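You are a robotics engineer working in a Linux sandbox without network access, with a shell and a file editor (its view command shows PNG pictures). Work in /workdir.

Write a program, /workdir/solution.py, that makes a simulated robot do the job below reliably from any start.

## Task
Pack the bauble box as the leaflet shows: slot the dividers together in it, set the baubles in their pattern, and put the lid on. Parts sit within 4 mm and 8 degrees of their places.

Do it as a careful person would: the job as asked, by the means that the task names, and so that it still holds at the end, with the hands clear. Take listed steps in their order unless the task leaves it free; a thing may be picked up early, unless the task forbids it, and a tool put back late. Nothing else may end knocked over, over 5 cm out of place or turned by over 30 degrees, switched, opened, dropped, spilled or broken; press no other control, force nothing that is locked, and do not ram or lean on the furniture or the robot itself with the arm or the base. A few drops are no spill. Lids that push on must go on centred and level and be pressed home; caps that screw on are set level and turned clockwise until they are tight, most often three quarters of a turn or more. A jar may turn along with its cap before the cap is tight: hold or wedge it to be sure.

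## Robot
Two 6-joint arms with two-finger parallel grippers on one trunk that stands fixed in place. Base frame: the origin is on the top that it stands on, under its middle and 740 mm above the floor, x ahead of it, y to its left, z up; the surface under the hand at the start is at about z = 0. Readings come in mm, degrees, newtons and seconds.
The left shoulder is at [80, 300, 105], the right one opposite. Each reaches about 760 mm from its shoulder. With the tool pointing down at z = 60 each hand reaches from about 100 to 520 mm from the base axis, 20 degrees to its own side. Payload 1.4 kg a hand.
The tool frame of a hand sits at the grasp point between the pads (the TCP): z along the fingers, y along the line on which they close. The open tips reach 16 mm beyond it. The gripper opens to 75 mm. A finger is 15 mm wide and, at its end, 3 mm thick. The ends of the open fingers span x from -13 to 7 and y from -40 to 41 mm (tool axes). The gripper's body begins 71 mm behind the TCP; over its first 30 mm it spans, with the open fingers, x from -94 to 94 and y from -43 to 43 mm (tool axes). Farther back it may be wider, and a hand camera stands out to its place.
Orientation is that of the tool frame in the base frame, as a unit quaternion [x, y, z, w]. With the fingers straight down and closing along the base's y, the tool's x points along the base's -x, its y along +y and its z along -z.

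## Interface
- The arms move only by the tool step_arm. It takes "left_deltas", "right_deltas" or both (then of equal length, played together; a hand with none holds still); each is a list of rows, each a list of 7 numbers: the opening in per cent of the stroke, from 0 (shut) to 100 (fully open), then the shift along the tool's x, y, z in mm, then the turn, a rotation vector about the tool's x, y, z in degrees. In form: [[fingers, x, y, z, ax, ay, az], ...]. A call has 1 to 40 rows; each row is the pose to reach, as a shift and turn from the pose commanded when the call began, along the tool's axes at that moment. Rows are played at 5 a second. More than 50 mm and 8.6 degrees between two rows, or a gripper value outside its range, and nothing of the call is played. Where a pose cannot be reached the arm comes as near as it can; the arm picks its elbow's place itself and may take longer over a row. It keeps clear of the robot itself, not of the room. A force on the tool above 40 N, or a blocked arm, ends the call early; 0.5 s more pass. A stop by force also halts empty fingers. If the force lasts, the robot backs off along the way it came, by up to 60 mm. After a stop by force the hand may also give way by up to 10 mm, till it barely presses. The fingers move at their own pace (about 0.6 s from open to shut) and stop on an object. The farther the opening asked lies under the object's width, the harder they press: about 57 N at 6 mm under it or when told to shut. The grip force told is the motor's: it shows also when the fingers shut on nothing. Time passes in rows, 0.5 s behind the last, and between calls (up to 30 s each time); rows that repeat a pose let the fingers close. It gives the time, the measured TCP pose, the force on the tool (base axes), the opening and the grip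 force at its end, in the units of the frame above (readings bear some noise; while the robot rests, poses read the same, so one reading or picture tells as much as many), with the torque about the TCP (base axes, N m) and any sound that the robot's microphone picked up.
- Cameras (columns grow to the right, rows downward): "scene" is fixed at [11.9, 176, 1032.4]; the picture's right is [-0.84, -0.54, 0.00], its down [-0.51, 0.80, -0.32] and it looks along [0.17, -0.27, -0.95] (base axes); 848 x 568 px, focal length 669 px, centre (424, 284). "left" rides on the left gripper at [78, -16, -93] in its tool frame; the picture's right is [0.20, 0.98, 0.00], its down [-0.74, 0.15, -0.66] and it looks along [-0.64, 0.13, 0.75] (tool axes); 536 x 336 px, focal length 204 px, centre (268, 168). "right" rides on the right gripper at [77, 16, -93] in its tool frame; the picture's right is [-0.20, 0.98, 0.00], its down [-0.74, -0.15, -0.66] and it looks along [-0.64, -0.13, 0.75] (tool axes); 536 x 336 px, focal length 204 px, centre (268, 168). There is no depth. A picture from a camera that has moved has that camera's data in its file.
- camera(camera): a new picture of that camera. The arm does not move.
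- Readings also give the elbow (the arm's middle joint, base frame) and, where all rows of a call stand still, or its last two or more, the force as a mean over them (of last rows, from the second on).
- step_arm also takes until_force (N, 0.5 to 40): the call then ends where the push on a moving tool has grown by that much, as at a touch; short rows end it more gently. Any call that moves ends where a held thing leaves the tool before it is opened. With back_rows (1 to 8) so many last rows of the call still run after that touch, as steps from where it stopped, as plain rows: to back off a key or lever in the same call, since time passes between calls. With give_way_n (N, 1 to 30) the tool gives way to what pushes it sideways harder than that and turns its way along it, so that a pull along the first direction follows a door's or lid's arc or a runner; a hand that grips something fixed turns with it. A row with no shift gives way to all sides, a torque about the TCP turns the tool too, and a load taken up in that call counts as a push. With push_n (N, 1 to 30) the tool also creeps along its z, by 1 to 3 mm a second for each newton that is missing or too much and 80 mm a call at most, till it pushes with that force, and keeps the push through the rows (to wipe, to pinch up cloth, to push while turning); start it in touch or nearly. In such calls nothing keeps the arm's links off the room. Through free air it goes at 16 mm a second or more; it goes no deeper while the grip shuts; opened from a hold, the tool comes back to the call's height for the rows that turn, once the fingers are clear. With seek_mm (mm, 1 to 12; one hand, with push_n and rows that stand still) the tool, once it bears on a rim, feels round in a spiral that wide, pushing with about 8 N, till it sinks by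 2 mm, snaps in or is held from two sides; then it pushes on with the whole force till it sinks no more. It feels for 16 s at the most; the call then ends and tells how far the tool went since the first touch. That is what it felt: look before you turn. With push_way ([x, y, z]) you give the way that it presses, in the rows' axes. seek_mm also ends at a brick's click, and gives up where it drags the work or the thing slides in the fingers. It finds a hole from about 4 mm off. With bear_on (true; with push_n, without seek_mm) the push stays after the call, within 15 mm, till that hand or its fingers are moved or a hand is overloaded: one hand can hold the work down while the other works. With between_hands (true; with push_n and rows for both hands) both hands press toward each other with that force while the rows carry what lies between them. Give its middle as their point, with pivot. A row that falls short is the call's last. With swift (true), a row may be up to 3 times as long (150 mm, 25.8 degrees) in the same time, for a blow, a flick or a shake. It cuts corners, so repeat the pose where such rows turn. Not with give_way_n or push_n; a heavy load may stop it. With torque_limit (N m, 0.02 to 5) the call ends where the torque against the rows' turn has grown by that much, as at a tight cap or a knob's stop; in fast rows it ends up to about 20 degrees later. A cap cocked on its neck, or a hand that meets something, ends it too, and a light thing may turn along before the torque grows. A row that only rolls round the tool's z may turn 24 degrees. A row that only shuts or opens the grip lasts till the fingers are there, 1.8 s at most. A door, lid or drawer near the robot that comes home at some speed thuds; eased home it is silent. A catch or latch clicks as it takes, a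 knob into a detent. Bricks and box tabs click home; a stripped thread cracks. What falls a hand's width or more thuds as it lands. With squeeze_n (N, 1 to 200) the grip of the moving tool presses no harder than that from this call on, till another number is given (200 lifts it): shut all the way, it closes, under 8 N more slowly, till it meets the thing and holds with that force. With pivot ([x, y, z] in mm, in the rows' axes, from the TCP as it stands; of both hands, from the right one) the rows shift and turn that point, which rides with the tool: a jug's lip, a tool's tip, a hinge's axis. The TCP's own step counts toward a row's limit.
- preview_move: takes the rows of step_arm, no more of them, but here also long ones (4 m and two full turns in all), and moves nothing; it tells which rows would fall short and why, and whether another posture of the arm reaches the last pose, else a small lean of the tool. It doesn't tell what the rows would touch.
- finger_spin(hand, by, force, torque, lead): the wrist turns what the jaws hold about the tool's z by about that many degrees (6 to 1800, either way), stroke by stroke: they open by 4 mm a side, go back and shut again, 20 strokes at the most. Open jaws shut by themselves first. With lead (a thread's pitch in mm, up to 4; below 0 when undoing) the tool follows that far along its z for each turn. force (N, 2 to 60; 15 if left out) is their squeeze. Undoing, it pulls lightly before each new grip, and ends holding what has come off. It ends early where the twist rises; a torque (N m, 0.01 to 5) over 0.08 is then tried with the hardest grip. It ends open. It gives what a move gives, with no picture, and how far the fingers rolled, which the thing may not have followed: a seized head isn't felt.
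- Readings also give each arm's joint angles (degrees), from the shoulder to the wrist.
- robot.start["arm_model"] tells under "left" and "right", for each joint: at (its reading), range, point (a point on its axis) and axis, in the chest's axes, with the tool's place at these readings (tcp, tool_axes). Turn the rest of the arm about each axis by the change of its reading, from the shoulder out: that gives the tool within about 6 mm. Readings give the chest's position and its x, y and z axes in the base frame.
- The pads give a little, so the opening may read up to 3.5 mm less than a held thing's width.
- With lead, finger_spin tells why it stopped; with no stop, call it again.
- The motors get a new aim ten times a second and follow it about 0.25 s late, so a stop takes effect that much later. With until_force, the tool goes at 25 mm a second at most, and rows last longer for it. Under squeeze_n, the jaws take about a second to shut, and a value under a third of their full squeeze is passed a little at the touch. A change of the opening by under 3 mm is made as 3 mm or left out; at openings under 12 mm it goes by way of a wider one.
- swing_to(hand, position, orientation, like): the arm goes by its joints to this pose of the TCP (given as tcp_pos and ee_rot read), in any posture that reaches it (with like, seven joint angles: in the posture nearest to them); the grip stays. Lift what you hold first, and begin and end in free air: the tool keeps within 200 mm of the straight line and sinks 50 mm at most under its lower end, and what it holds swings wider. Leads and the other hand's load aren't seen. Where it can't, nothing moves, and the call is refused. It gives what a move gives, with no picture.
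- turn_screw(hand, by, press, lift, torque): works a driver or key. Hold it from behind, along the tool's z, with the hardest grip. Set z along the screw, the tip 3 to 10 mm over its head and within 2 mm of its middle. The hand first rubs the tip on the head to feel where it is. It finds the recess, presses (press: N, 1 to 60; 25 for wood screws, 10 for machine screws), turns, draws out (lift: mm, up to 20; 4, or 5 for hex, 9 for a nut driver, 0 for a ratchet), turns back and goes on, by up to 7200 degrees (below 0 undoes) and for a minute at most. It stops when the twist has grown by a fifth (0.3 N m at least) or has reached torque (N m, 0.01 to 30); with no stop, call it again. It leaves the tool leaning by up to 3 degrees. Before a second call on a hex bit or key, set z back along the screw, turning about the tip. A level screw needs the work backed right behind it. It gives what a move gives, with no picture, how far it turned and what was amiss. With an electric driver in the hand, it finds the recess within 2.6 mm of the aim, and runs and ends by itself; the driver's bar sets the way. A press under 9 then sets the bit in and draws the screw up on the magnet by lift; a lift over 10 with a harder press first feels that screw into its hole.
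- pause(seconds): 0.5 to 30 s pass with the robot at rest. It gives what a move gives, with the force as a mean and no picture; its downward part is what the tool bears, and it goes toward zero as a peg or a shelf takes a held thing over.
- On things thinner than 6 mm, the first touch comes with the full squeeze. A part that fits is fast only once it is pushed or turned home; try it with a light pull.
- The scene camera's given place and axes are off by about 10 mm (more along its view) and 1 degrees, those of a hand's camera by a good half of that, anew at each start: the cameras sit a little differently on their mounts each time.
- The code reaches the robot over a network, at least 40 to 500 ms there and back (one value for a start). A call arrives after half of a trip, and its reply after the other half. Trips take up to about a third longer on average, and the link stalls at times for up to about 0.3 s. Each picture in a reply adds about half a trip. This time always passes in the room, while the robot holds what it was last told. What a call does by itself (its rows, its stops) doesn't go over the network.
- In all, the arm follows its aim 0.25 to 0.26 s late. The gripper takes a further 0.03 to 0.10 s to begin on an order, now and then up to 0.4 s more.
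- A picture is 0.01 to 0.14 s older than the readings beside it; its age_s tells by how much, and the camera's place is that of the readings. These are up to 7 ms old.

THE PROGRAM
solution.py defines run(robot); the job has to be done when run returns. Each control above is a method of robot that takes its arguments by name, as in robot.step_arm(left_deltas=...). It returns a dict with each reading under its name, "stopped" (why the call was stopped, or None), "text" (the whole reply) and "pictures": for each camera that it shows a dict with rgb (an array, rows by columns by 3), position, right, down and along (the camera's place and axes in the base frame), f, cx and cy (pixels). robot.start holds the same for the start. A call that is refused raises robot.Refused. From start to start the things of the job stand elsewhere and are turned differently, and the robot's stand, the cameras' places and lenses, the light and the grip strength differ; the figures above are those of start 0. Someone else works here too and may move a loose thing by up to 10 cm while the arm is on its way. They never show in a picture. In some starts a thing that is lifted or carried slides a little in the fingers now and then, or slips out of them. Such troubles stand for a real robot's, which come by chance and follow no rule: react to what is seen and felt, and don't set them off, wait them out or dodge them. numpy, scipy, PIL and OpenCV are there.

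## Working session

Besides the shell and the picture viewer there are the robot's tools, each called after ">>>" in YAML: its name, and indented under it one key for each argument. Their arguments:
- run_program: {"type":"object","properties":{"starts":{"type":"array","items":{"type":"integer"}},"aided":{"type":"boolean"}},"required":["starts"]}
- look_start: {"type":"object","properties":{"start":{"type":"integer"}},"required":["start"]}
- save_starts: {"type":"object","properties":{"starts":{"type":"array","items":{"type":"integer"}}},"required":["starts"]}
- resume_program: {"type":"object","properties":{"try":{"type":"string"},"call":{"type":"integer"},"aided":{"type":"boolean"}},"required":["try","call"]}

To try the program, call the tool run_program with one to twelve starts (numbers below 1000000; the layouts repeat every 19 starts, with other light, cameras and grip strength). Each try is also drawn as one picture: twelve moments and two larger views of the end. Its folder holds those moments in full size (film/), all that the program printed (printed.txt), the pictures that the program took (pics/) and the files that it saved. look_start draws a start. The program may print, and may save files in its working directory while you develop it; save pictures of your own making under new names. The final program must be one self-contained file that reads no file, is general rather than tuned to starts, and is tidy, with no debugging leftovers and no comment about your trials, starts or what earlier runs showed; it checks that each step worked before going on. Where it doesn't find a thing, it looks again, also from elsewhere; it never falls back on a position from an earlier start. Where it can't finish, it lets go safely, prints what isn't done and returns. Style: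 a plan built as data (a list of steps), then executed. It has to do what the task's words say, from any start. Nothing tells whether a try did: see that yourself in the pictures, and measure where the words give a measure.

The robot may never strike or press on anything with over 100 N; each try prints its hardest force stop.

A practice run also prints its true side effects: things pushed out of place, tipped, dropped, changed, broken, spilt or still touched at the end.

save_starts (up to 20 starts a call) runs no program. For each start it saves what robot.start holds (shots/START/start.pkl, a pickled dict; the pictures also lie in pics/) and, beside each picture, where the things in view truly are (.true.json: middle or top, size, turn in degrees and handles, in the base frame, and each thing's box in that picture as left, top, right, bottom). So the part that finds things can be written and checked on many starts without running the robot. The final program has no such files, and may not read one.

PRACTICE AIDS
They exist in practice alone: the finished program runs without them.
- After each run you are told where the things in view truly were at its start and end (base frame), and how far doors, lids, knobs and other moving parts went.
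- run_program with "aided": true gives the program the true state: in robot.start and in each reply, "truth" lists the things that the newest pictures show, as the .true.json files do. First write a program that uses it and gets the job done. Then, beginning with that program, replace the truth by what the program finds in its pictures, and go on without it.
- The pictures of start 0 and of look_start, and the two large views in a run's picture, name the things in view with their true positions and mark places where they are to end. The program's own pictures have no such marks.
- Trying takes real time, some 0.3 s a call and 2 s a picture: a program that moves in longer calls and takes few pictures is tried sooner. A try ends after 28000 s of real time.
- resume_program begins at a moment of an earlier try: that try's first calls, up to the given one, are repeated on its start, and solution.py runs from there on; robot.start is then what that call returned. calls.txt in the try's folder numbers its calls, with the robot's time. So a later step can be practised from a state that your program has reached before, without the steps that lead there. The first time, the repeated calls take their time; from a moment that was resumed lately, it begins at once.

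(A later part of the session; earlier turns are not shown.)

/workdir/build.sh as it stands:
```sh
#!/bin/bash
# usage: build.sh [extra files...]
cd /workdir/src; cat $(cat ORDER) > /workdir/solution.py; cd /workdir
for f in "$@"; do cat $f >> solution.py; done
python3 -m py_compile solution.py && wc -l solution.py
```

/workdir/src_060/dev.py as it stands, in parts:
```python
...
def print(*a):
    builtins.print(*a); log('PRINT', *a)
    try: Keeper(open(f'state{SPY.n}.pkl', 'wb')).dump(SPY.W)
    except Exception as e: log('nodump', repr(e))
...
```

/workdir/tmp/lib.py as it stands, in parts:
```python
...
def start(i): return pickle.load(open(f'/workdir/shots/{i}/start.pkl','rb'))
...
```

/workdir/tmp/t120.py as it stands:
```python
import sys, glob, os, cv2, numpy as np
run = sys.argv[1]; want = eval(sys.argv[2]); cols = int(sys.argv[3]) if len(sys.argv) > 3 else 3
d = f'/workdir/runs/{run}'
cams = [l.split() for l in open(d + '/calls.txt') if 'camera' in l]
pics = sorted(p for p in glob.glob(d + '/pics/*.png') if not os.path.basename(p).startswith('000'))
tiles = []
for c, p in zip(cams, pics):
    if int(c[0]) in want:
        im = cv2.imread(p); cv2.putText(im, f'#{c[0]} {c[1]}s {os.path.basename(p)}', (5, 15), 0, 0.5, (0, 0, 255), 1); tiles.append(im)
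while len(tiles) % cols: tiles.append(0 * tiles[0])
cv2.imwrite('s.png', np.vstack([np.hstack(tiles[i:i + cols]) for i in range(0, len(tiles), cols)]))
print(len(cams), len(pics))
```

>>> run_program:
  starts: [318,319,320,321,322,323,324,325,326,327,328,329]

```text
start 318: the program ran to its end; ended at 883 s after 440 calls; force stops 0; side effects: none; picture: runs/060_start318/film.png
truly, at the start (base frame, mm): bauble box middle [326.0, 212.0, 27.0], turned 29.0 degrees; red divider middle [426.0, 465.0, 26.0], turned -92.0 degrees; red divider middle [474.0, 463.0, 26.0], turned -92.0 degrees; green divider middle [416.0, -51.0, 26.0], turned -89.0 degrees; green divider middle [464.0, -51.0, 26.0], turned -89.0 degrees; silver bauble middle [234.0, -118.0, 33.0], turned -89.0 degrees; gold bauble middle [166.0, -8.0, 21.0], turned -114.0 degrees; gold bauble middle [146.0, -119.0, 21.0], turned -124.0 degrees; gold bauble middle [358.0, -116.0, 33.0], turned -89.0 degrees; gold bauble middle [295.0, 11.0, 33.0], turned -89.0 degrees; red bauble middle [296.0, -53.0, 33.0], turned -89.0 degrees; red bauble middle [357.0, 12.0, 33.0], turned -89.0 degrees; red bauble middle [296.0, -117.0, 33.0], turned -89.0 degrees; red bauble middle [358.0, -52.0, 33.0], turned -89.0 degrees; window lid middle [285.0, 560.0, 34.0], turned 161.0 degrees; parts board middle [354.0, 468.0, 8.0], turned -92.0 degrees
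truly, at the end (base frame, mm): bauble box middle [320.0, 213.0, 27.0], turned 29.0 degrees; red divider middle [331.0, 193.0, 24.0], turned -151.0 degrees; red divider middle [309.0, 233.0, 24.0], turned -151.0 degrees; green divider middle [300.0, 202.0, 24.0], turned -61.0 degrees; green divider middle [340.0, 224.0, 24.0], turned -61.0 degrees; silver bauble middle [319.0, 213.0, 25.0], turned -41.0 degrees; gold bauble middle [297.0, 254.0, 25.0], turned -55.0 degrees; gold bauble middle [343.0, 172.0, 25.0], turned -65.0 degrees; gold bauble middle [278.0, 189.0, 25.0], turned -91.0 degrees; gold bauble middle [363.0, 237.0, 25.0], turned -54.0 degrees; red bauble middle [254.0, 231.0, 25.0], turned -51.0 degrees; red bauble middle [339.0, 278.0, 25.0], turned -50.0 degrees; red bauble middle [385.0, 195.0, 25.0], turned -51.0 degrees; red bauble middle [302.0, 149.0, 25.0], turned -90.0 degrees; window lid middle [320.0, 213.0, 58.0], turned 119.0 degrees; parts board middle [354.0, 468.0, 8.0], turned -92.0 degrees
The box is packed.

start 319: the program ran to its end; ended at 952 s after 555 calls; force stops 0; side effects: none; picture: runs/060_start319/film.png
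truly, at the start (base frame, mm): bauble box middle [369.0, 133.0, 27.0], turned -171.0 degrees; red divider middle [405.0, 382.0, 26.0], turned -76.0 degrees; red divider middle [452.0, 394.0, 26.0], turned -76.0 degrees; green divider middle [422.0, -117.0, 26.0], turned -92.0 degrees; green divider middle [470.0, -119.0, 26.0], turned -92.0 degrees; silver bauble middle [148.0, -163.0, 21.0], turned -68.0 degrees; gold bauble middle [243.0, -45.0, 33.0], turned -92.0 degrees; gold bauble middle [187.0, -31.0, 21.0], turned -132.0 degrees; gold bauble middle [362.0, -178.0, 33.0], turned -92.0 degrees; gold bauble middle [305.0, -48.0, 33.0], turned -92.0 degrees; red bauble middle [367.0, -50.0, 33.0], turned -92.0 degrees; red bauble middle [329.0, -269.0, 17.0], turned 57.0 degrees; red bauble middle [399.0, -274.0, 17.0], turned -20.0 degrees; window lid middle [265.0, 344.0, 37.0], turned 33.0 degrees; parts board middle [335.0, 366.0, 8.0], turned -76.0 degrees; parts board middle [350.0, -114.0, 8.0], turned -92.0 degrees
truly, at the end (base frame, mm): bauble box middle [367.0, 130.0, 27.0], turned -170.0 degrees; red divider middle [371.0, 108.0, 24.0], turned 10.0 degrees; red divider middle [363.0, 153.0, 24.0], turned 10.0 degrees; green divider middle [344.0, 126.0, 24.0], turned -81.0 degrees; green divider middle [389.0, 135.0, 24.0], turned -80.0 degrees; silver bauble middle [367.0, 131.0, 25.0], turned 19.0 degrees; gold bauble middle [359.0, 176.0, 25.0], turned -53.0 degrees; gold bauble middle [321.0, 123.0, 25.0], turned -80.0 degrees; gold bauble middle [376.0, 84.0, 25.0], turned -83.0 degrees; gold bauble middle [414.0, 138.0, 25.0], turned -72.0 degrees; red bauble middle [314.0, 168.0, 25.0], turned -79.0 degrees; red bauble middle [403.0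, 185.0, 25.0], turned -63.0 degrees; red bauble middle [328.0, 76.0, 25.0], turned 74.0 degrees; red bauble middle [421.0, 92.0, 25.0], turned -142.0 degrees; window lid middle [368.0, 130.0, 58.0], turned 10.0 degrees; parts board middle [335.0, 366.0, 8.0], turned -76.0 degrees
The box is packed.

start 320: the program ran to its end; ended at 768 s after 449 calls; force stops 0; side effects: none; picture: runs/060_start320/film.png
truly, at the start (base frame, mm): bauble box middle [270.0, 130.0, 27.0], turned 58.0 degrees; red divider middle [374.0, 398.0, 26.0], turned -92.0 degrees; red divider middle [421.0, 396.0, 26.0], turned -92.0 degrees; green divider middle [376.0, -93.0, 26.0], turned -88.0 degrees; green divider middle [424.0, -92.0, 26.0], turned -88.0 degrees; silver bauble middle [116.0, -161.0, 21.0], turned -128.0 degrees; gold bauble middle [192.0, -35.0, 33.0], turned -88.0 degrees; gold bauble middle [97.0, 3.0, 21.0], turned 30.0 degrees; gold bauble middle [254.0, -33.0, 33.0], turned -88.0 degrees; red bauble middle [256.0, -97.0, 33.0], turned -88.0 degrees; red bauble middle [316.0, -31.0, 33.0], turned -88.0 degrees; red bauble middle [258.0, -161.0, 33.0], turned -88.0 degrees; red bauble middle [318.0, -95.0, 33.0], turned -88.0 degrees; window lid middle [218.0, 404.0, 37.0], turned -167.0 degrees; parts board middle [302.0, 400.0, 8.0], turned -92.0 degrees; box leaflet middle [566.0, 179.0, 133.0], turned -90.0 degrees
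truly, at the end (base frame, mm): bauble box middle [268.0, 126.0, 27.0], turned 60.0 degrees; red divider middle [288.0, 114.0, 24.0], turned -121.0 degrees; red divider middle [248.0, 138.0, 24.0], turned -121.0 degrees; green divider middle [256.0, 106.0, 24.0], turned -31.0 degrees; green divider middle [280.0, 146.0, 24.0], turned -31.0 degrees; silver bauble middle [268.0, 128.0, 25.0], turned -110.0 degrees; gold bauble middle [228.0, 150.0, 25.0], turned -58.0 degrees; gold bauble middle [245.0, 85.0, 25.0], turned 148.0 degrees; gold bauble middle [309.0, 103.0, 25.0], turned -58.0 degrees; gold bauble middle [293.0, 166.0, 25.0], turned -59.0 degrees; red bauble middle [204.0, 111.0, 25.0], turned -59.0 degrees; red bauble middle [250.0, 189.0, 25.0], turned -70.0 degrees; red bauble middle [331.0, 143.0, 25.0], turned -59.0 degrees; red bauble middle [285.0, 62.0, 25.0], turned -71.0 degrees; window lid middle [268.0, 127.0, 58.0], turned 150.0 degrees; parts board middle [302.0, 400.0, 8.0], turned -92.0 degrees
The box is packed.

start 321: the program ran to its end; ended at 1118 s after 676 calls; force stops 0; side effects: none; picture: runs/060_start321/film.png
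truly, at the start (base frame, mm): bauble box middle [271.0, 139.0, 27.0], turned -17.0 degrees; red divider middle [426.0, 385.0, 26.0], turned -87.0 degrees; red divider middle [473.0, 387.0, 26.0], turned -87.0 degrees; green divider middle [412.0, -120.0, 26.0], turned -90.0 degrees; green divider middle [460.0, -120.0, 26.0], turned -90.0 degrees; silver bauble middle [173.0, -160.0, 21.0], turned -8.0 degrees; gold bauble middle [146.0, -232.0, 21.0], turned 61.0 degrees; gold bauble middle [153.0, -26.0, 21.0], turned -169.0 degrees; gold bauble middle [468.0, 34.0, 17.0], turned -154.0 degrees; gold bauble middle [292.0, -56.0, 33.0], turned -90.0 degrees; red bauble middle [325.0, 32.0, 17.0], turned -180.0 degrees; red bauble middle [354.0, -56.0, 33.0], turned -90.0 degrees; red bauble middle [379.0, -276.0, 17.0], turned -40.0 degrees; red bauble middle [354.0, -120.0, 33.0], turned -90.0 degrees; window lid middle [285.0, 461.0, 36.0], turned -131.0 degrees; parts board middle [354.0, 381.0, 8.0], turned -87.0 degrees
truly, at the end (base frame, mm): bauble box middle [265.0, 137.0, 27.0], turned -16.0 degrees; red divider middle [272.0, 159.0, 24.0], turned 164.0 degrees; red divider middle [259.0, 115.0, 24.0], turned -16.0 degrees; green divider middle [287.0, 131.0, 24.0], turned -106.0 degrees; green divider middle [243.0, 144.0, 24.0], turned -106.0 degrees; silver bauble middle [265.0, 137.0, 25.0], turned 26.0 degrees; gold bauble middle [279.0, 182.0, 25.0], turned 135.0 degrees; gold bauble middle [221.0, 148.0, 25.0], turned -133.0 degrees; gold bauble middle [309.0, 125.0, 25.0], turned 134.0 degrees; gold bauble middle [252.0, 91.0, 25.0], turned -86.0 degrees; red bauble middle [208.0, 104.0, 25.0], turned 156.0 degrees; red bauble middle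 [297.0, 79.0, 25.0], turned -77.0 degrees; red bauble middle [233.0, 194.0, 25.0], turned -121.0 degrees; red bauble middle [322.0, 170.0, 25.0], turned -68.0 degrees; window lid middle [266.0, 136.0, 58.0], turned 164.0 degrees; parts board middle [354.0, 381.0, 8.0], turned -87.0 degrees
The box is packed.

start 322: the program ran to its end; ended at 1010 s after 540 calls; force stops 0; side effects: none; picture: runs/060_start322/film.png
truly, at the start (base frame, mm): bauble box middle [321.0, 178.0, 27.0], turned -162.0 degrees; red divider middle [366.0, 408.0, 26.0], turned -88.0 degrees; red divider middle [414.0, 410.0, 26.0], turned -88.0 degrees; green divider middle [362.0, -70.0, 26.0], turned -90.0 degrees; green divider middle [410.0, -70.0, 26.0], turned -90.0 degrees; silver bauble middle [180.0, -134.0, 33.0], turned -90.0 degrees; gold bauble middle [124.0, -29.0, 21.0], turned -19.0 degrees; gold bauble middle [97.0, -102.0, 21.0], turned -11.0 degrees; gold bauble middle [304.0, -134.0, 33.0], turned -90.0 degrees; gold bauble middle [239.0, -68.0, 33.0], turned 141.0 degrees; red bauble middle [297.0, -228.0, 17.0], turned -54.0 degrees; red bauble middle [304.0, -6.0, 33.0], turned -90.0 degrees; red bauble middle [242.0, -134.0, 33.0], turned -90.0 degrees; red bauble middle [304.0, -70.0, 33.0], turned -90.0 degrees; window lid middle [253.0, 371.0, 37.0], turned -174.0 degrees; parts board middle [294.0, 406.0, 8.0], turned -88.0 degrees
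truly, at the end (base frame, mm): bauble box middle [315.0, 181.0, 27.0], turned -163.0 degrees; red divider middle [322.0, 159.0, 24.0], turned -163.0 degrees; red divider middle [309.0, 203.0, 24.0], turned -163.0 degrees; green divider middle [294.0, 174.0, 24.0], turned -73.0 degrees; green divider middle [338.0, 187.0, 24.0], turned -73.0 degrees; silver bauble middle [316.0, 180.0, 25.0], turned -43.0 degrees; gold bauble middle [303.0, 226.0, 25.0], turned 48.0 degrees; gold bauble middle [328.0, 136.0, 25.0], turned 51.0 degrees; gold bauble middle [270.0, 166.0, 25.0], turned -93.0 degrees; gold bauble middle [359.0, 195.0, 25.0], turned 90.0 degrees; red bauble middle [373.0, 149.0, 25.0], turned -118.0 degrees; red bauble middle [348.0, 240.0, 25.0], turned -54.0 degrees; red bauble middle [283.0, 122.0, 25.0], turned -74.0 degrees; red bauble middle [257.0, 213.0, 25.0], turned -54.0 degrees; window lid middle [315.0, 181.0, 58.0], turned 106.0 degrees; parts board middle [294.0, 406.0, 8.0], turned -88.0 degrees
The box is packed.

start 323: the program ran to its end; ended at 720 s after 429 calls; force stops 0; side effects: none; picture: runs/060_start323/film.png
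truly, at the start (base frame, mm): bauble box middle [242.0, -104.0, 27.0], turned 54.0 degrees; red divider middle [421.0, 176.0, 26.0], turned -87.0 degrees; red divider middle [469.0, 178.0, 26.0], turned -87.0 degrees; green divider middle [419.0, -330.0, 26.0], turned -91.0 degrees; green divider middle [467.0, -331.0, 26.0], turned -91.0 degrees; silver bauble middle [171.0, -332.0, 21.0], turned 88.0 degrees; gold bauble middle [131.0, -252.0, 21.0], turned -92.0 degrees; gold bauble middle [182.0, -399.0, 21.0], turned -113.0 degrees; gold bauble middle [360.0, -393.0, 33.0], turned -91.0 degrees; gold bauble middle [301.0, -264.0, 33.0], turned -91.0 degrees; red bauble middle [299.0, -328.0, 33.0], turned -91.0 degrees; red bauble middle [363.0, -265.0, 33.0], turned -91.0 degrees; red bauble middle [298.0, -392.0, 33.0], turned -91.0 degrees; red bauble middle [361.0, -329.0, 33.0], turned -91.0 degrees; window lid middle [267.0, 188.0, 37.0], turned -67.0 degrees; parts board middle [347.0, -329.0, 8.0], turned -91.0 degrees
truly, at the end (base frame, mm): bauble box middle [242.0, -101.0, 27.0], turned 52.0 degrees; red divider middle [260.0, -116.0, 24.0], turned -128.0 degrees; red divider middle [224.0, -88.0, 24.0], turned -128.0 degrees; green divider middle [227.0, -120.0, 24.0], turned -38.0 degrees; green divider middle [256.0, -84.0, 24.0], turned -38.0 degrees; silver bauble middle [241.0, -101.0, 25.0], turned 173.0 degrees; gold bauble middle [204.0, -71.0, 25.0], turned -100.0 degrees; gold bauble middle [212.0, -139.0, 25.0], turned -11.0 degrees; gold bauble middle [278.0, -130.0, 25.0], turned -39.0 degrees; gold bauble middle [270.0, -66.0, 25.0], turned -57.0 degrees; red bauble middle [175.0, -109.0, 25.0], turned -33.0 degrees; red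 bauble middle [233.0, -36.0, 25.0], turned -47.0 degrees; red bauble middle [307.0, -93.0, 25.0], turned -30.0 degrees; red bauble middle [250.0, -167.0, 25.0], turned -59.0 degrees; window lid middle [242.0, -102.0, 58.0], turned -128.0 degrees; parts board middle [347.0, -329.0, 8.0], turned -91.0 degrees
The box is packed.

start 324: the program ran to its end; ended at 756 s after 473 calls; force stops 0; side effects: none; picture: runs/060_start324/film.png
truly, at the start (base frame, mm): bauble box middle [302.0, 149.0, 27.0], turned -137.0 degrees; red divider middle [402.0, 393.0, 26.0], turned -90.0 degrees; red divider middle [450.0, 392.0, 26.0], turned -90.0 degrees; green divider middle [417.0, -105.0, 26.0], turned -92.0 degrees; green divider middle [465.0, -107.0, 26.0], turned -92.0 degrees; silver bauble middle [233.0, -162.0, 33.0], turned -92.0 degrees; gold bauble middle [169.0, -42.0, 21.0], turned -23.0 degrees; gold bauble middle [135.0, -190.0, 21.0], turned -173.0 degrees; gold bauble middle [357.0, -167.0, 33.0], turned -92.0 degrees; gold bauble middle [300.0, -36.0, 33.0], turned -92.0 degrees; red bauble middle [297.0, -100.0, 33.0], turned -92.0 degrees; red bauble middle [362.0, -39.0, 33.0], turned -92.0 degrees; red bauble middle [295.0, -164.0, 33.0], turned -92.0 degrees; red bauble middle [359.0, -103.0, 33.0], turned -92.0 degrees; window lid middle [272.0, 457.0, 37.0], turned -36.0 degrees; parts board middle [330.0, 393.0, 8.0], turned -90.0 degrees
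truly, at the end (base frame, mm): bauble box middle [299.0, 144.0, 27.0], turned -137.0 degrees; red divider middle [315.0, 127.0, 24.0], turned -137.0 degrees; red divider middle [284.0, 161.0, 24.0], turned -137.0 degrees; green divider middle [282.0, 129.0, 24.0], turned -47.0 degrees; green divider middle [316.0, 159.0, 24.0], turned -47.0 degrees; silver bauble middle [298.0, 143.0, 25.0], turned -60.0 degrees; gold bauble middle [267.0, 178.0, 25.0], turned 20.0 degrees; gold bauble middle [332.0, 111.0, 25.0], turned -150.0 degrees; gold bauble middle [265.0, 114.0, 25.0], turned -52.0 degrees; gold bauble middle [334.0, 175.0, 25.0], turned -58.0 degrees; red bauble middle [233.0, 147.0, 25.0], turned -70.0 degrees; red bauble middle [301.0, 210.0, 25.0], turned -69.0 degrees; red bauble middle [365.0, 142.0, 25.0], turned -59.0 degrees; red bauble middle [297.0, 79.0, 25.0], turned -71.0 degrees; window lid middle [298.0, 144.0, 58.0], turned -137.0 degrees; parts board middle [332.0, 393.0, 8.0], turned -90.0 degrees
The box is packed.

start 325: the program ran to its end; ended at 850 s after 492 calls; force stops 0; side effects: none; picture: runs/060_start325/film.png
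truly, at the start (base frame, mm): bauble box middle [325.0, 198.0, 27.0], turned -97.0 degrees; red divider middle [415.0, 497.0, 26.0], turned -91.0 degrees; red divider middle [463.0, 496.0, 26.0], turned -91.0 degrees; green divider middle [418.0, -50.0, 26.0], turned -87.0 degrees; green divider middle [466.0, -47.0, 26.0], turned -87.0 degrees; silver bauble middle [155.0, -77.0, 21.0], turned -117.0 degrees; gold bauble middle [142.0, 0.0, 21.0], turned -52.0 degrees; gold bauble middle [154.0, 93.0, 21.0], turned -5.0 degrees; gold bauble middle [364.0, -117.0, 33.0], turned -87.0 degrees; gold bauble middle [294.0, 7.0, 33.0], turned -87.0 degrees; red bauble middle [298.0, -57.0, 33.0], turned -87.0 degrees; red bauble middle [433.0, 104.0, 17.0], turned -90.0 degrees; red bauble middle [302.0, -121.0, 33.0], turned -87.0 degrees; red bauble middle [360.0, -53.0, 33.0], turned -87.0 degrees; window lid middle [276.0, 543.0, 37.0], turned 51.0 degrees; box leaflet middle [613.0, 208.0, 133.0], turned -89.0 degrees
truly, at the end (base frame, mm): bauble box middle [327.0, 193.0, 27.0], turned -97.0 degrees; red divider middle [350.0, 190.0, 24.0], turned -97.0 degrees; red divider middle [304.0, 196.0, 24.0], turned -97.0 degrees; green divider middle [324.0, 170.0, 24.0], turned -7.0 degrees; green divider middle [330.0, 216.0, 24.0], turned -7.0 degrees; silver bauble middle [326.0, 193.0, 25.0], turned -64.0 degrees; gold bauble middle [322.0, 146.0, 25.0], turned -9.0 degrees; gold bauble middle [333.0, 240.0, 25.0], turned 42.0 degrees; gold bauble middle [373.0, 187.0, 25.0], turned -55.0 degrees; gold bauble middle [280.0, 199.0, 25.0], turned -65.0 degrees; red bauble middle [273.0, 154.0, 25.0], turned -65.0 degrees; red bauble middle [286.0, 246.0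, 25.0], turned 72.0 degrees; red bauble middle [379.0, 234.0, 25.0], turned -37.0 degrees; red bauble middle [367.0, 140.0, 25.0], turned -66.0 degrees; window lid middle [328.0, 194.0, 58.0], turned -7.0 degrees; parts board middle [343.0, 498.0, 8.0], turned -91.0 degrees
The box is packed.

start 326: the program ran to its end; ended at 907 s after 542 calls; force stops 0; side effects: none; picture: runs/060_start326/film.png
truly, at the start (base frame, mm): bauble box middle [392.0, 55.0, 27.0], turned -60.0 degrees; red divider middle [395.0, 301.0, 26.0], turned -92.0 degrees; red divider middle [443.0, 300.0, 26.0], turned -92.0 degrees; green divider middle [432.0, -168.0, 26.0], turned -89.0 degrees; green divider middle [480.0, -167.0, 26.0], turned -89.0 degrees; silver bauble middle [152.0, -143.0, 21.0], turned 68.0 degrees; gold bauble middle [140.0, -64.0, 21.0], turned 49.0 degrees; gold bauble middle [139.0, -242.0, 21.0], turned 15.0 degrees; gold bauble middle [375.0, -233.0, 33.0], turned -89.0 degrees; gold bauble middle [311.0, -106.0, 33.0], turned -89.0 degrees; red bauble middle [312.0, -170.0, 33.0], turned -89.0 degrees; red bauble middle [373.0, -105.0, 33.0], turned -89.0 degrees; red bauble middle [313.0, -234.0, 33.0], turned -89.0 degrees; red bauble middle [459.0, -322.0, 17.0], turned -148.0 degrees; window lid middle [277.0, 398.0, 37.0], turned -132.0 degrees; parts board middle [323.0, 303.0, 8.0], turned -92.0 degrees
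truly, at the end (base frame, mm): bauble box middle [386.0, 54.0, 27.0], turned -60.0 degrees; red divider middle [366.0, 42.0, 24.0], turned 120.0 degrees; red divider middle [406.0, 65.0, 24.0], turned -60.0 degrees; green divider middle [398.0, 33.0, 24.0], turned -150.0 degrees; green divider middle [375.0, 73.0, 24.0], turned -151.0 degrees; silver bauble middle [386.0, 53.0, 25.0], turned 108.0 degrees; gold bauble middle [344.0, 29.0, 25.0], turned 80.0 degrees; gold bauble middle [427.0, 77.0, 25.0], turned 145.0 degrees; gold bauble middle [411.0, 14.0, 25.0], turned -91.0 degrees; gold bauble middle [364.0, 96.0, 25.0], turned -81.0 degrees; red bauble middle [369.0, -10.0, 25.0], turned -80.0 degrees; red bauble middle [322.0, 71.0, 25.0], turned -70.0 degrees; red bauble middle [450.0, 36.0, 25.0], turned -60.0 degrees; red bauble middle [402.0, 118.0, 25.0], turned -89.0 degrees; window lid middle [386.0, 53.0, 58.0], turned -150.0 degrees; parts board middle [323.0, 303.0, 8.0], turned -92.0 degrees
gold bauble at the third side: the fingers don't get down to the gold bauble
The box is packed.

start 327: the program ran to its end; ended at 779 s after 477 calls; force stops 0; side effects: none; picture: runs/060_start327/film.png
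truly, at the start (base frame, mm): bauble box middle [340.0, 195.0, 27.0], turned -63.0 degrees; red divider middle [430.0, 467.0, 26.0], turned -89.0 degrees; red divider middle [478.0, 467.0, 26.0], turned -89.0 degrees; green divider middle [421.0, -56.0, 26.0], turned -90.0 degrees; green divider middle [469.0, -56.0, 26.0], turned -90.0 degrees; silver bauble middle [144.0, 10.0, 21.0], turned 8.0 degrees; gold bauble middle [167.0, -87.0, 21.0], turned 53.0 degrees; gold bauble middle [167.0, 71.0, 21.0], turned -47.0 degrees; gold bauble middle [363.0, -121.0, 33.0], turned -90.0 degrees; gold bauble middle [301.0, 7.0, 33.0], turned -90.0 degrees; red bauble middle [423.0, 108.0, 17.0], turned 90.0 degrees; red bauble middle [363.0, 7.0, 33.0], turned -90.0 degrees; red bauble middle [301.0, -121.0, 33.0], turned -90.0 degrees; red bauble middle [363.0, -57.0, 33.0], turned -90.0 degrees; window lid middle [274.0, 470.0, 37.0], turned -176.0 degrees; parts board middle [358.0, 466.0, 8.0], turned -89.0 degrees
truly, at the end (base frame, mm): bauble box middle [333.0, 196.0, 27.0], turned -64.0 degrees; red divider middle [354.0, 206.0, 24.0], turned 116.0 degrees; red divider middle [313.0, 186.0, 24.0], turned 116.0 degrees; green divider middle [343.0, 175.0, 24.0], turned 26.0 degrees; green divider middle [323.0, 217.0, 24.0], turned 26.0 degrees; silver bauble middle [332.0, 194.0, 25.0], turned 57.0 degrees; gold bauble middle [375.0, 217.0, 25.0], turned 110.0 degrees; gold bauble middle [311.0, 239.0, 25.0], turned -1.0 degrees; gold bauble middle [354.0, 154.0, 25.0], turned -64.0 degrees; gold bauble middle [292.0, 175.0, 25.0], turned -64.0 degrees; red bauble middle [270.0, 218.0, 25.0], turned -130.0 degrees; red bauble middle [310.0, 134.0, 25.0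], turned -83.0 degrees; red bauble middle [353.0, 259.0, 25.0], turned -33.0 degrees; red bauble middle [395.0, 175.0, 25.0], turned -64.0 degrees; window lid middle [333.0, 196.0, 58.0], turned 116.0 degrees; parts board middle [359.0, 466.0, 8.0], turned -89.0 degrees
The box is packed.

start 328: the program ran to its end; ended at 398 s after 213 calls; force stops 0; side effects: none; picture: runs/060_start328/film.png
truly, at the start (base frame, mm): bauble box middle [352.0, 47.0, 27.0], turned 83.0 degrees; red divider middle [416.0, 294.0, 26.0], turned -91.0 degrees; red divider middle [464.0, 293.0, 26.0], turned -91.0 degrees; green divider middle [412.0, -220.0, 26.0], turned -90.0 degrees; green divider middle [460.0, -220.0, 26.0], turned -90.0 degrees; silver bauble middle [135.0, -336.0, 17.0], turned -61.0 degrees; gold bauble middle [164.0, -188.0, 21.0], turned 59.0 degrees; gold bauble middle [230.0, -220.0, 33.0], turned -90.0 degrees; gold bauble middle [354.0, -284.0, 33.0], turned -90.0 degrees; gold bauble middle [292.0, -156.0, 33.0], turned -90.0 degrees; red bauble middle [292.0, -220.0, 33.0], turned -90.0 degrees; red bauble middle [354.0, -156.0, 33.0], turned -90.0 degrees; red bauble middle [292.0, -284.0, 33.0], turned -90.0 degrees; red bauble middle [354.0, -220.0, 33.0], turned -90.0 degrees; window lid middle [267.0, 263.0, 37.0], turned 86.0 degrees; parts board middle [344.0, 296.0, 8.0], turned -91.0 degrees
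truly, at the end (base frame, mm): bauble box middle [349.0, 53.0, 27.0], turned 83.0 degrees; red divider middle [372.0, 50.0, 24.0], turned -97.0 degrees; red divider middle [326.0, 56.0, 24.0], turned -97.0 degrees; green divider middle [346.0, 30.0, 24.0], turned 173.0 degrees; green divider middle [352.0, 76.0, 24.0], turned 172.0 degrees; silver bauble middle [135.0, -336.0, 17.0], turned -61.0 degrees; gold bauble middle [164.0, -188.0, 21.0], turned 59.0 degrees; gold bauble middle [231.0, -220.0, 33.0], turned -90.0 degrees; gold bauble middle [355.0, -284.0, 33.0], turned -90.0 degrees; gold bauble middle [293.0, -156.0, 33.0], turned -90.0 degrees; red bauble middle [293.0, -220.0, 33.0], turned -90.0 degrees; red bauble middle [355.0, -156.0, 33.0], turned -90.0 degrees; red bauble middle [293.0, -284.0, 33.0], turned -90.0 degrees; red bauble middle [355.0, -220.0, 33.0], turned -90.0 degrees; window lid middle [267.0, 263.0, 37.0], turned 86.0 degrees; parts board middle [344.0, 296.0, 8.0], turned -91.0 degrees
silver bauble in the middle: the silver bauble doesn't lie as it did
silver bauble in the middle: the right arm stopped: out of reach
silver bauble in the middle: the right arm stopped: out of reach
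silver bauble in the middle: the right arm stopped: out of reach
silver bauble in the middle: the right arm stopped: out of reach
silver bauble in the middle: the right arm stopped: out of reach
silver bauble in the middle: the right arm stopped: out of reach
silver bauble in the middle: the right arm stopped: out of reach
Not done: silver bauble in the middle; gold bauble at the first side; gold bauble at the second side; gold bauble at the third side; gold bauble at the fourth side; red bauble in the first corner; red bauble in the second corner; red bauble in the third corner; red bauble in the fourth corner; pink lid on the box

start 329: the program ran to its end; ended at 807 s after 482 calls; force stops 0; side effects: none; picture: runs/060_start329/film.png
truly, at the start (base frame, mm): bauble box middle [308.0, 183.0, 27.0], turned 79.0 degrees; red divider middle [423.0, 467.0, 26.0], turned -86.0 degrees; red divider middle [470.0, 470.0, 26.0], turned -86.0 degrees; green divider middle [412.0, -20.0, 26.0], turned -90.0 degrees; green divider middle [460.0, -20.0, 26.0], turned -90.0 degrees; silver bauble middle [142.0, -9.0, 21.0], turned -45.0 degrees; gold bauble middle [147.0, -98.0, 21.0], turned -6.0 degrees; gold bauble middle [153.0, 56.0, 21.0], turned -10.0 degrees; gold bauble middle [292.0, 44.0, 33.0], turned -90.0 degrees; red bauble middle [292.0, -20.0, 33.0], turned -90.0 degrees; red bauble middle [354.0, 44.0, 33.0], turned -90.0 degrees; red bauble middle [292.0, -84.0, 33.0], turned -90.0 degrees; red bauble middle [354.0, -20.0, 33.0], turned -90.0 degrees; window lid middle [309.0, 369.0, 37.0], turned -83.0 degrees; parts board middle [351.0, 461.0, 8.0], turned -86.0 degrees; box leaflet middle [615.0, 220.0, 133.0],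 turned -90.0 degrees
truly, at the end (base frame, mm): bauble box middle [306.0, 180.0, 27.0], turned 80.0 degrees; red divider middle [329.0, 175.0, 24.0], turned -101.0 degrees; red divider middle [284.0, 184.0, 24.0], turned -101.0 degrees; green divider middle [302.0, 157.0, 24.0], turned -10.0 degrees; green divider middle [311.0, 202.0, 24.0], turned -10.0 degrees; silver bauble middle [307.0, 179.0, 25.0], turned -3.0 degrees; gold bauble middle [298.0, 134.0, 25.0], turned 35.0 degrees; gold bauble middle [260.0, 188.0, 25.0], turned 29.0 degrees; gold bauble middle [352.0, 172.0, 25.0], turned 11.0 degrees; gold bauble middle [315.0, 226.0, 25.0], turned -61.0 degrees; red bauble middle [250.0, 143.0, 25.0], turned -81.0 degrees; red bauble middle [268.0, 235.0, 25.0], turned -69.0 degrees; red bauble middle [360.0, 218.0, 25.0], turned -41.0 degrees; red bauble middle [344.0, 127.0, 25.0], turned -71.0 degrees; window lid middle [305.0, 180.0, 58.0], turned -100.0 degrees; parts board middle [351.0, 461.0, 8.0], turned -86.0 degrees
The box is packed.
```

```bash
cd /workdir; tail -32 runs/060_start328/calls.txt | tr '\n' ';'; cat src/kin.py | sed -n 75,180p
cat > solution.py <<'EOF'
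def run(robot):
    print(robot.start["text"][:1500])
    print(robot.pause(seconds=0.5)["text"][:1500])
EOF
```

```text
182 328.1 s camera;183 334.6 s step_arm;184 334.7 s camera;185 341.0 s step_arm;186 341.1 s camera;187 349.4 s step_arm;188 349.5 s camera;189 352.1 s step_arm;190 352.2 s camera;191 353.9 s step_arm;192 356.8 s step_arm;193 359.3 s step_arm;194 361.8 s step_arm;195 362.6 s swing_to;196 365.2 s step_arm;197 367.9 s step_arm;198 368.7 s swing_to;199 371.2 s step_arm;200 373.6 s step_arm;201 374.4 s swing_to;202 377.1 s step_arm;203 379.5 s step_arm;204 380.3 s swing_to;205 382.8 s step_arm;206 385.2 s step_arm;207 386.0 s swing_to;208 388.7 s step_arm;209 391.1 s step_arm;210 391.9 s swing_to;211 394.5 s step_arm;212 396.9 s step_arm;213 397.7 s swing_to;    return frame(pose[..., :3, :3], pose[..., :3, 3] + shift)


def twist(step):
    return frame(rot(step[:3]), step[3:])


def offset_from(prior, pose):
    change = inverse(prior) @ pose
    return np.r_[rotvec(change[:3, :3]), change[:3, 3]]


def unit(vec):
    return np.asarray(vec, float) / np.maximum(np.linalg.norm(vec, axis=-1, keepdims=True), 1e-12)


def wrap(angle, period=360.0):
    return (angle + period / 2) % period - period / 2


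def bearing_of(vec):
    return np.degrees(np.arctan2(vec[1], vec[0]))


def yaw_of(pose):
    return bearing_of(pose[:3, 0])


def angle_between(a, b):
    return np.degrees(np.arccos(np.clip(np.sum(unit(a) * unit(b), axis=-1), -1.0, 1.0)))


def turn_onto(way):
    """The least turn that takes the z axis onto a direction."""
    return rot(unit(np.cross(UP, way)) * angle_between(UP, way))


def flat_pose(x, y, z, yaw):
    return frame(rz(yaw), [x, y, z])


def grid(*choices):
    """Every combination of the choices, as one array for each."""
    return np.array(list(itertools.product(*choices)), float).T


def hand_turn(heading, pitch=0.0, lean=0.0):
    """Tool axes: the camera looks along the heading; pitch swings the fingertips that way."""
    return rz(heading) @ rx(lean) @ ry(-pitch) @ DOWN


class Chain:
    """Closed-form kinematics of one arm."""

    UPPER, FORE, WRIST = 264.0, np.array([245.0, 0.0, 60.0]), 74.0
    WRIST_IN_TOOL = np.array([-44.0, 0.0, -166.3])
    LOW = np.array([-148.0, -88.0, 28.0, -88.0, 2.0, -118.0])
    HIGH = np.array([173.0, 118.0, 175.0, 88.0, 178.0, 118.0])

    def __init__(self, side, stand=np.eye(4)):
        self.sign, self.stand = -1.0 if side == "left" else 1.0, stand
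        self.base = np.array([60.0, -300.0 * self.sign, 105.0])

    def solve(self, pose):
        """Joint angles for a tool pose; beyond reach the elbow comes out of its range."""
        pose = inverse(self.stand) @ pose
        x, y, z = np.moveaxis(apply(pose, self.WRIST_IN_TOOL) - self.base, -1, 0)
        bearing = np.degrees(np.arctan2(y, x))
        m = rz(-bearing) @ pose[..., :3, :3] @ DOWN
        pitch = np.arctan2(m[..., 0, 2], m[..., 2, 2])
        lean = -np.degrees(np.arcsin(np.clip(m[..., 1, 2], -1, 1)))
        roll = np.degrees(np.arctan2(m[..., 1, 0], m[..., 1, 1]))
        out, up = np.hypot(x, y) - 20.0 + self.WRIST * np.sin(pitch), z + self.WRIST * np.cos(pitch)
        span, fore = np.maximum(np.hypot(out, up), 1.0), np.linalg.norm(self.FORE)
        at_shoulder = np.arccos(np.clip((self.UPPER ** 2 + span ** 2 - fore ** 2) / (2 * self.UPPER * span), -1, 1))
        at_elbow = np.arccos(np.clip((self.UPPER ** 2 + fore ** 2 - span ** 2) / (2 * self.UPPER * fore), -1, 1))
        q2 = np.degrees(np.arctan2(out, up) - at_shoulder)
        q3 = 180.0 - np.degrees(at_elbow - np.arctan2(self.FORE[2], self.FORE[0]))
        return np.stack([self.sign * bearing, q2, q3, np.degrees(pitch) + 180.0 - q2 - q3,
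                         90.0 - self.sign * lean, -self.sign * roll], axis=-1)

    def links(self, q):
        """Places of shoulder, elbow and wrist hinge, and the tool pose."""
        q1, q2, q3, q4, q5, q6 = np.moveaxis(np.asarray(q, float), -1, 0)
        turn = rz(self.sign * q1)
        shoulder = self.base + 20.0 * turn[..., 0]
        elbow = shoulder + self.UPPER * (turn @ ry(q2))[..., 2]
        hinge = elbow + turn @ ry(q2 + q3 - 90) @ self.FORE
        turn = turn @ ry(q2 + q3 + q4 - 180)
        axes = turn @ rx(-self.sign * (q5 - 90)) @ rz(-self.sign * q6) @ DOWN
        tool = frame(axes, hinge - self.WRIST * turn[..., 2] - axes @ self.WRIST_IN_TOOL)
        turn, shift = self.stand[:3, :3].T, self.stand[:3, 3]
        return shoulder @ turn + shift, elbow @ turn + shift, hinge @ turn + shift, self.stand @ tool

    def tool(self, q):
        return self.links(q)[3]

    def from_upper_arm(self, q, balls, ahead):
        """Least gap of balls (x, y, z, radius) in the tool frame to a line so far ahead of the upper arm's axis."""
        shoulder, _, _, tool = self.links(q)
        upper = frame(self.stand[:3, :3] @ rz(self.sign * q[..., 0]) @ ry(q[..., 1]), shoulder)
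        x, y, z = np.moveaxis(apply(inverse(upper) @ tool, balls[:, :3]), -1, 0)
        return (np.sqrt((x - ahead) ** 2 + y ** 2 + (z - np.clip(z, 10.0, self.UPPER)) ** 2) - balls[:, 3]).min(axis=-1)
```

View /workdir/runs/060_start328/film.png

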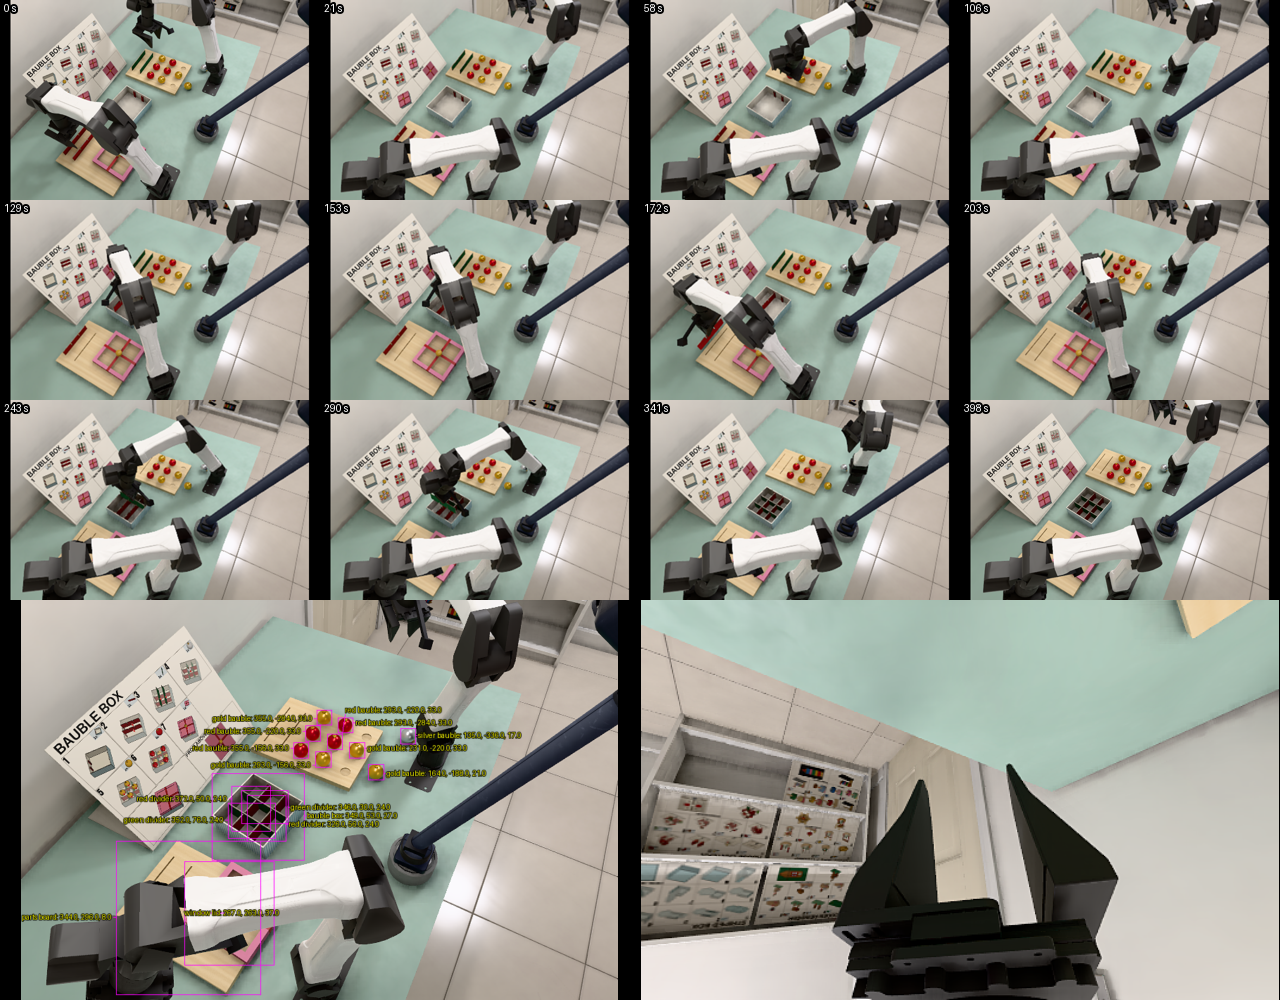

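>>> resume_program:
  try: "060_start328"
  call: 193

```text
start 328: the program ran to its end; ended at 360 s after 1 calls; force stops 0; side effects: none; picture: runs/061_start328/film.png
truly, at the start (base frame, mm): bauble box middle [352.0, 47.0, 27.0], turned 83.0 degrees; red divider middle [416.0, 294.0, 26.0], turned -91.0 degrees; red divider middle [464.0, 293.0, 26.0], turned -91.0 degrees; green divider middle [412.0, -220.0, 26.0], turned -90.0 degrees; green divider middle [460.0, -220.0, 26.0], turned -90.0 degrees; silver bauble middle [135.0, -336.0, 17.0], turned -61.0 degrees; gold bauble middle [164.0, -188.0, 21.0], turned 59.0 degrees; gold bauble middle [230.0, -220.0, 33.0], turned -90.0 degrees; gold bauble middle [354.0, -284.0, 33.0], turned -90.0 degrees; gold bauble middle [292.0, -156.0, 33.0], turned -90.0 degrees; red bauble middle [292.0, -220.0, 33.0], turned -90.0 degrees; red bauble middle [354.0, -156.0, 33.0], turned -90.0 degrees; red bauble middle [292.0, -284.0, 33.0], turned -90.0 degrees; red bauble middle [354.0, -220.0, 33.0], turned -90.0 degrees; window lid middle [267.0, 263.0, 37.0], turned 86.0 degrees; parts board middle [344.0, 296.0, 8.0], turned -91.0 degrees
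truly, at the end (base frame, mm): bauble box middle [349.0, 53.0, 27.0], turned 83.0 degrees; red divider middle [372.0, 50.0, 24.0], turned -97.0 degrees; red divider middle [326.0, 56.0, 24.0], turned -97.0 degrees; green divider middle [346.0, 30.0, 24.0], turned 173.0 degrees; green divider middle [352.0, 76.0, 24.0], turned 172.0 degrees; silver bauble middle [135.0, -336.0, 17.0], turned -61.0 degrees; gold bauble middle [164.0, -188.0, 21.0], turned 59.0 degrees; gold bauble middle [231.0, -220.0, 33.0], turned -90.0 degrees; gold bauble middle [355.0, -284.0, 33.0], turned -90.0 degrees; gold bauble middle [293.0, -156.0, 33.0], turned -90.0 degrees; red bauble middle [293.0, -220.0, 33.0], turned -90.0 degrees; red bauble middle [355.0, -156.0, 33.0], turned -90.0 degrees; red bauble middle [293.0, -284.0, 33.0], turned -90.0 degrees; red bauble middle [355.0, -220.0, 33.0], turned -90.0 degrees; window lid middle [267.0, 263.0, 37.0], turned 86.0 degrees; parts board middle [344.0, 296.0, 8.0], turned -91.0 degrees
t: 359.3
left_tcp_pos: [251.2, 460.0, 206.8]
left_ee_rot: [-0.34, 0.913, 0.072, 0.215]
left_force: [-0.1, 0.7, 0.0]
left_torque: [0.05, 0.02, 0.02]
left_opening: 17.9
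left_grasp_force: 0.1
left_joint angles: [-40.5, -16.6, 0.0, 101.0, 69.4, 89.2, 0.5]
left_elbow: [18.0, 263.9, 358.1]
right_tcp_pos: [135.0, -363.8, 112.3]
right_ee_rot: [0.229, 0.941, 0.145, 0.203]
right_force: [2.1, 0.2, 2.0]
right_torque: [0.02, -0.02, -0.05]
right_opening: 49.8
right_grasp_force: 0.1
right_joint angles: [-72.5, -33.9, 0.0, 132.7, 83.6, 61.2, -45.8]
right_elbow: [22.0, -179.1, 324.0]
right hand out of reach, approached as far as the arm can: row 9 (row 9: the arm would meet the robot's body; short by 8.0 mm and 2.0 degrees)
right joints allow a turn about the tool's z of: [0.0, -40.0]
chest position: [-0.2, -0.2, 105.2]
chest axes: [[1.0, 0.0, 0.0], [0.0, 1.0, 0.0], [0.0, 0.0, 1.0]]
t: 360.4
left_tcp_pos: [251.2, 460.0, 206.9]
left_ee_rot: [-0.34, 0.913, 0.072, 0.215]
left_force: [0.2, 0.2, -0.4]
left_mean force: [0.24, -0.4, -0.4]
left_torque: [0.02, 0.04, -0.01]
left_opening: 17.9
left_grasp_force: 0.1
left_joint angles: [-40.5, -16.6, 0.0, 100.9, 69.4, 89.2, 0.5]
left_elbow: [18.0, 263.9, 358.1]
right_tcp_pos: [135.0, -363.7, 112.3]
right_ee_rot: [0.229, 0.941, 0.145, 0.202]
right_force: [2.2, -1.6, 1.3]
right_mean force: [1.52, -1.08, 1.6]
right_torque: [0.02, 0.01, -0.03]
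right_opening: 49.8
right_grasp_force: 0.0
right_joint angles: [-72.5, -33.9, 0.0, 132.8, 83.6, 61.2, -45.8]
right_elbow: [22.0, -179.1, 324.0]
chest position: [-0.2, -0.2, 105.2]
chest axes: [[1.0, 0.0, 0.0], [0.0, 1.0, 0.0], [0.0, 0.0, 1.0]]
```

```bash
cd /workdir; ./build.sh; cd tmp; python3 t120.py 060_start328 "range(180,200)" 3; ls ../runs/060_start328/pics | tail -12; grep -l "out of reach" ../runs/0[2-5]*/dev.txt | wc -l;  grep -h "out of reach" ../runs/0[2-5]*/dev.txt | cut -c1-260 | head -20
```

```text
2545 solution.py
40 40
208_right.json
208_right.png
210_right.json
210_right.png
212_right.json
212_right.png
215_right.json
215_right.png
217_right.json
217_right.png
219_right.json
219_right.png
12
  65.7 #22 p8    ! None right hand out of reach, approached as far as the arm can: row 14 (row 14: the arm would meet the other arm; short by 8.0 mm and 2.0 degrees)
 149.1 #50 p17    ! None right hand out of reach, approached as far as the arm can: row 4 (row 4: the arm would meet the other arm; short by 4.0 mm and 1.0 degrees)
 248.2 #144 p38    ! None left hand out of reach, approached as far as the arm can: row 6 (row 6: the arm would meet the other arm; short by 3.0 mm and 0.0 degrees) the left forearm leant on something, up to 6 N
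  19.1 #10 p3    ! None left hand out of reach, approached as far as the arm can: row 10 (row 10: joint 4 at its end (1 is at the shoulder); short by 30.0 mm and 6.0 degrees)
  19.1 #10 p3 PRINT the left arm stopped: out of reach
 303.8 #139 p37    ! None right hand out of reach, approached as far as the arm can: row 1 (row 1: the arm would meet the robot's body; short by 3.0 mm and 1.0 degrees)
 265.7 #149 p37    ! None right hand out of reach, approached as far as the arm can: row 3 (row 3: the arm would meet the robot's body; short by 4.0 mm and 0.0 degrees)
 266.6 #150 p37    ! None right hand out of reach, approached as far as the arm can: row 1 (row 1: the arm would meet the robot's body; short by 8.0 mm and 1.0 degrees)
 267.4 #151 p37    ! None right hand out of reach, approached as far as the arm can: row 1 (row 1: the arm would meet the robot's body; short by 7.0 mm and 1.0 degrees)
 255.5 #138 p37    ! None right hand out of reach, approached as far as the arm can: row 1 (row 1: the arm would meet the robot's body; short by 5.0 mm and 1.0 degrees)
 264.1 #149 p35    ! None right hand out of reach, approached as far as the arm can: row 3 (row 3: the arm would meet the robot's body; short by 5.0 mm and 0.0 degrees)
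 265.0 #150 p35    ! None right hand out of reach, approached as far as the arm can: row 1 (row 1: the arm would meet the robot's body; short by 8.0 mm and 1.0 degrees)
 265.9 #151 p35    ! None right hand out of reach, approached as far as the arm can: row 1 (row 1: the arm would meet the robot's body; short by 10.0 mm and 1.0 degrees)
 269.2 #157 p39    ! None right hand out of reach, approached as far as the arm can: row 1 (row 1: the arm would meet the robot's body; short by 3.0 mm and 1.0 degrees)
 892.7 #480 p107    ! None right hand out of reach, approached as far as the arm can: row 5 (row 5: the arm would meet the robot's body; short by 8.0 mm and 0.0 degrees)
 314.4 #179 p41    ! None right hand out of reach, approached as far as the arm can: row 2 (row 2: the arm would meet the robot's body; short by 6.0 mm and 1.0 degrees)
 312.4 #179 p41    ! None right hand out of reach, approached as far as the arm can: row 3 (row 3: the arm would meet the robot's body; short by 4.0 mm and 0.0 degrees)
 313.2 #180 p41    ! None right hand out of reach, approached as far as the arm can: row 1 (row 1: the arm would meet the robot's body; short by 7.0 mm and 1.0 degrees)
 314.0 #181 p41    ! None right hand out of reach, approached as far as the arm can: row 1 (row 1: the arm would meet the robot's body; short by 8.0 mm and 1.0 degrees)
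 348.1 #205 p42    ! None right hand out of reach, approached as far as the arm can: row 3 (row 3: the arm would meet the robot's body; short by 6.0 mm and 1.0 degrees)
```

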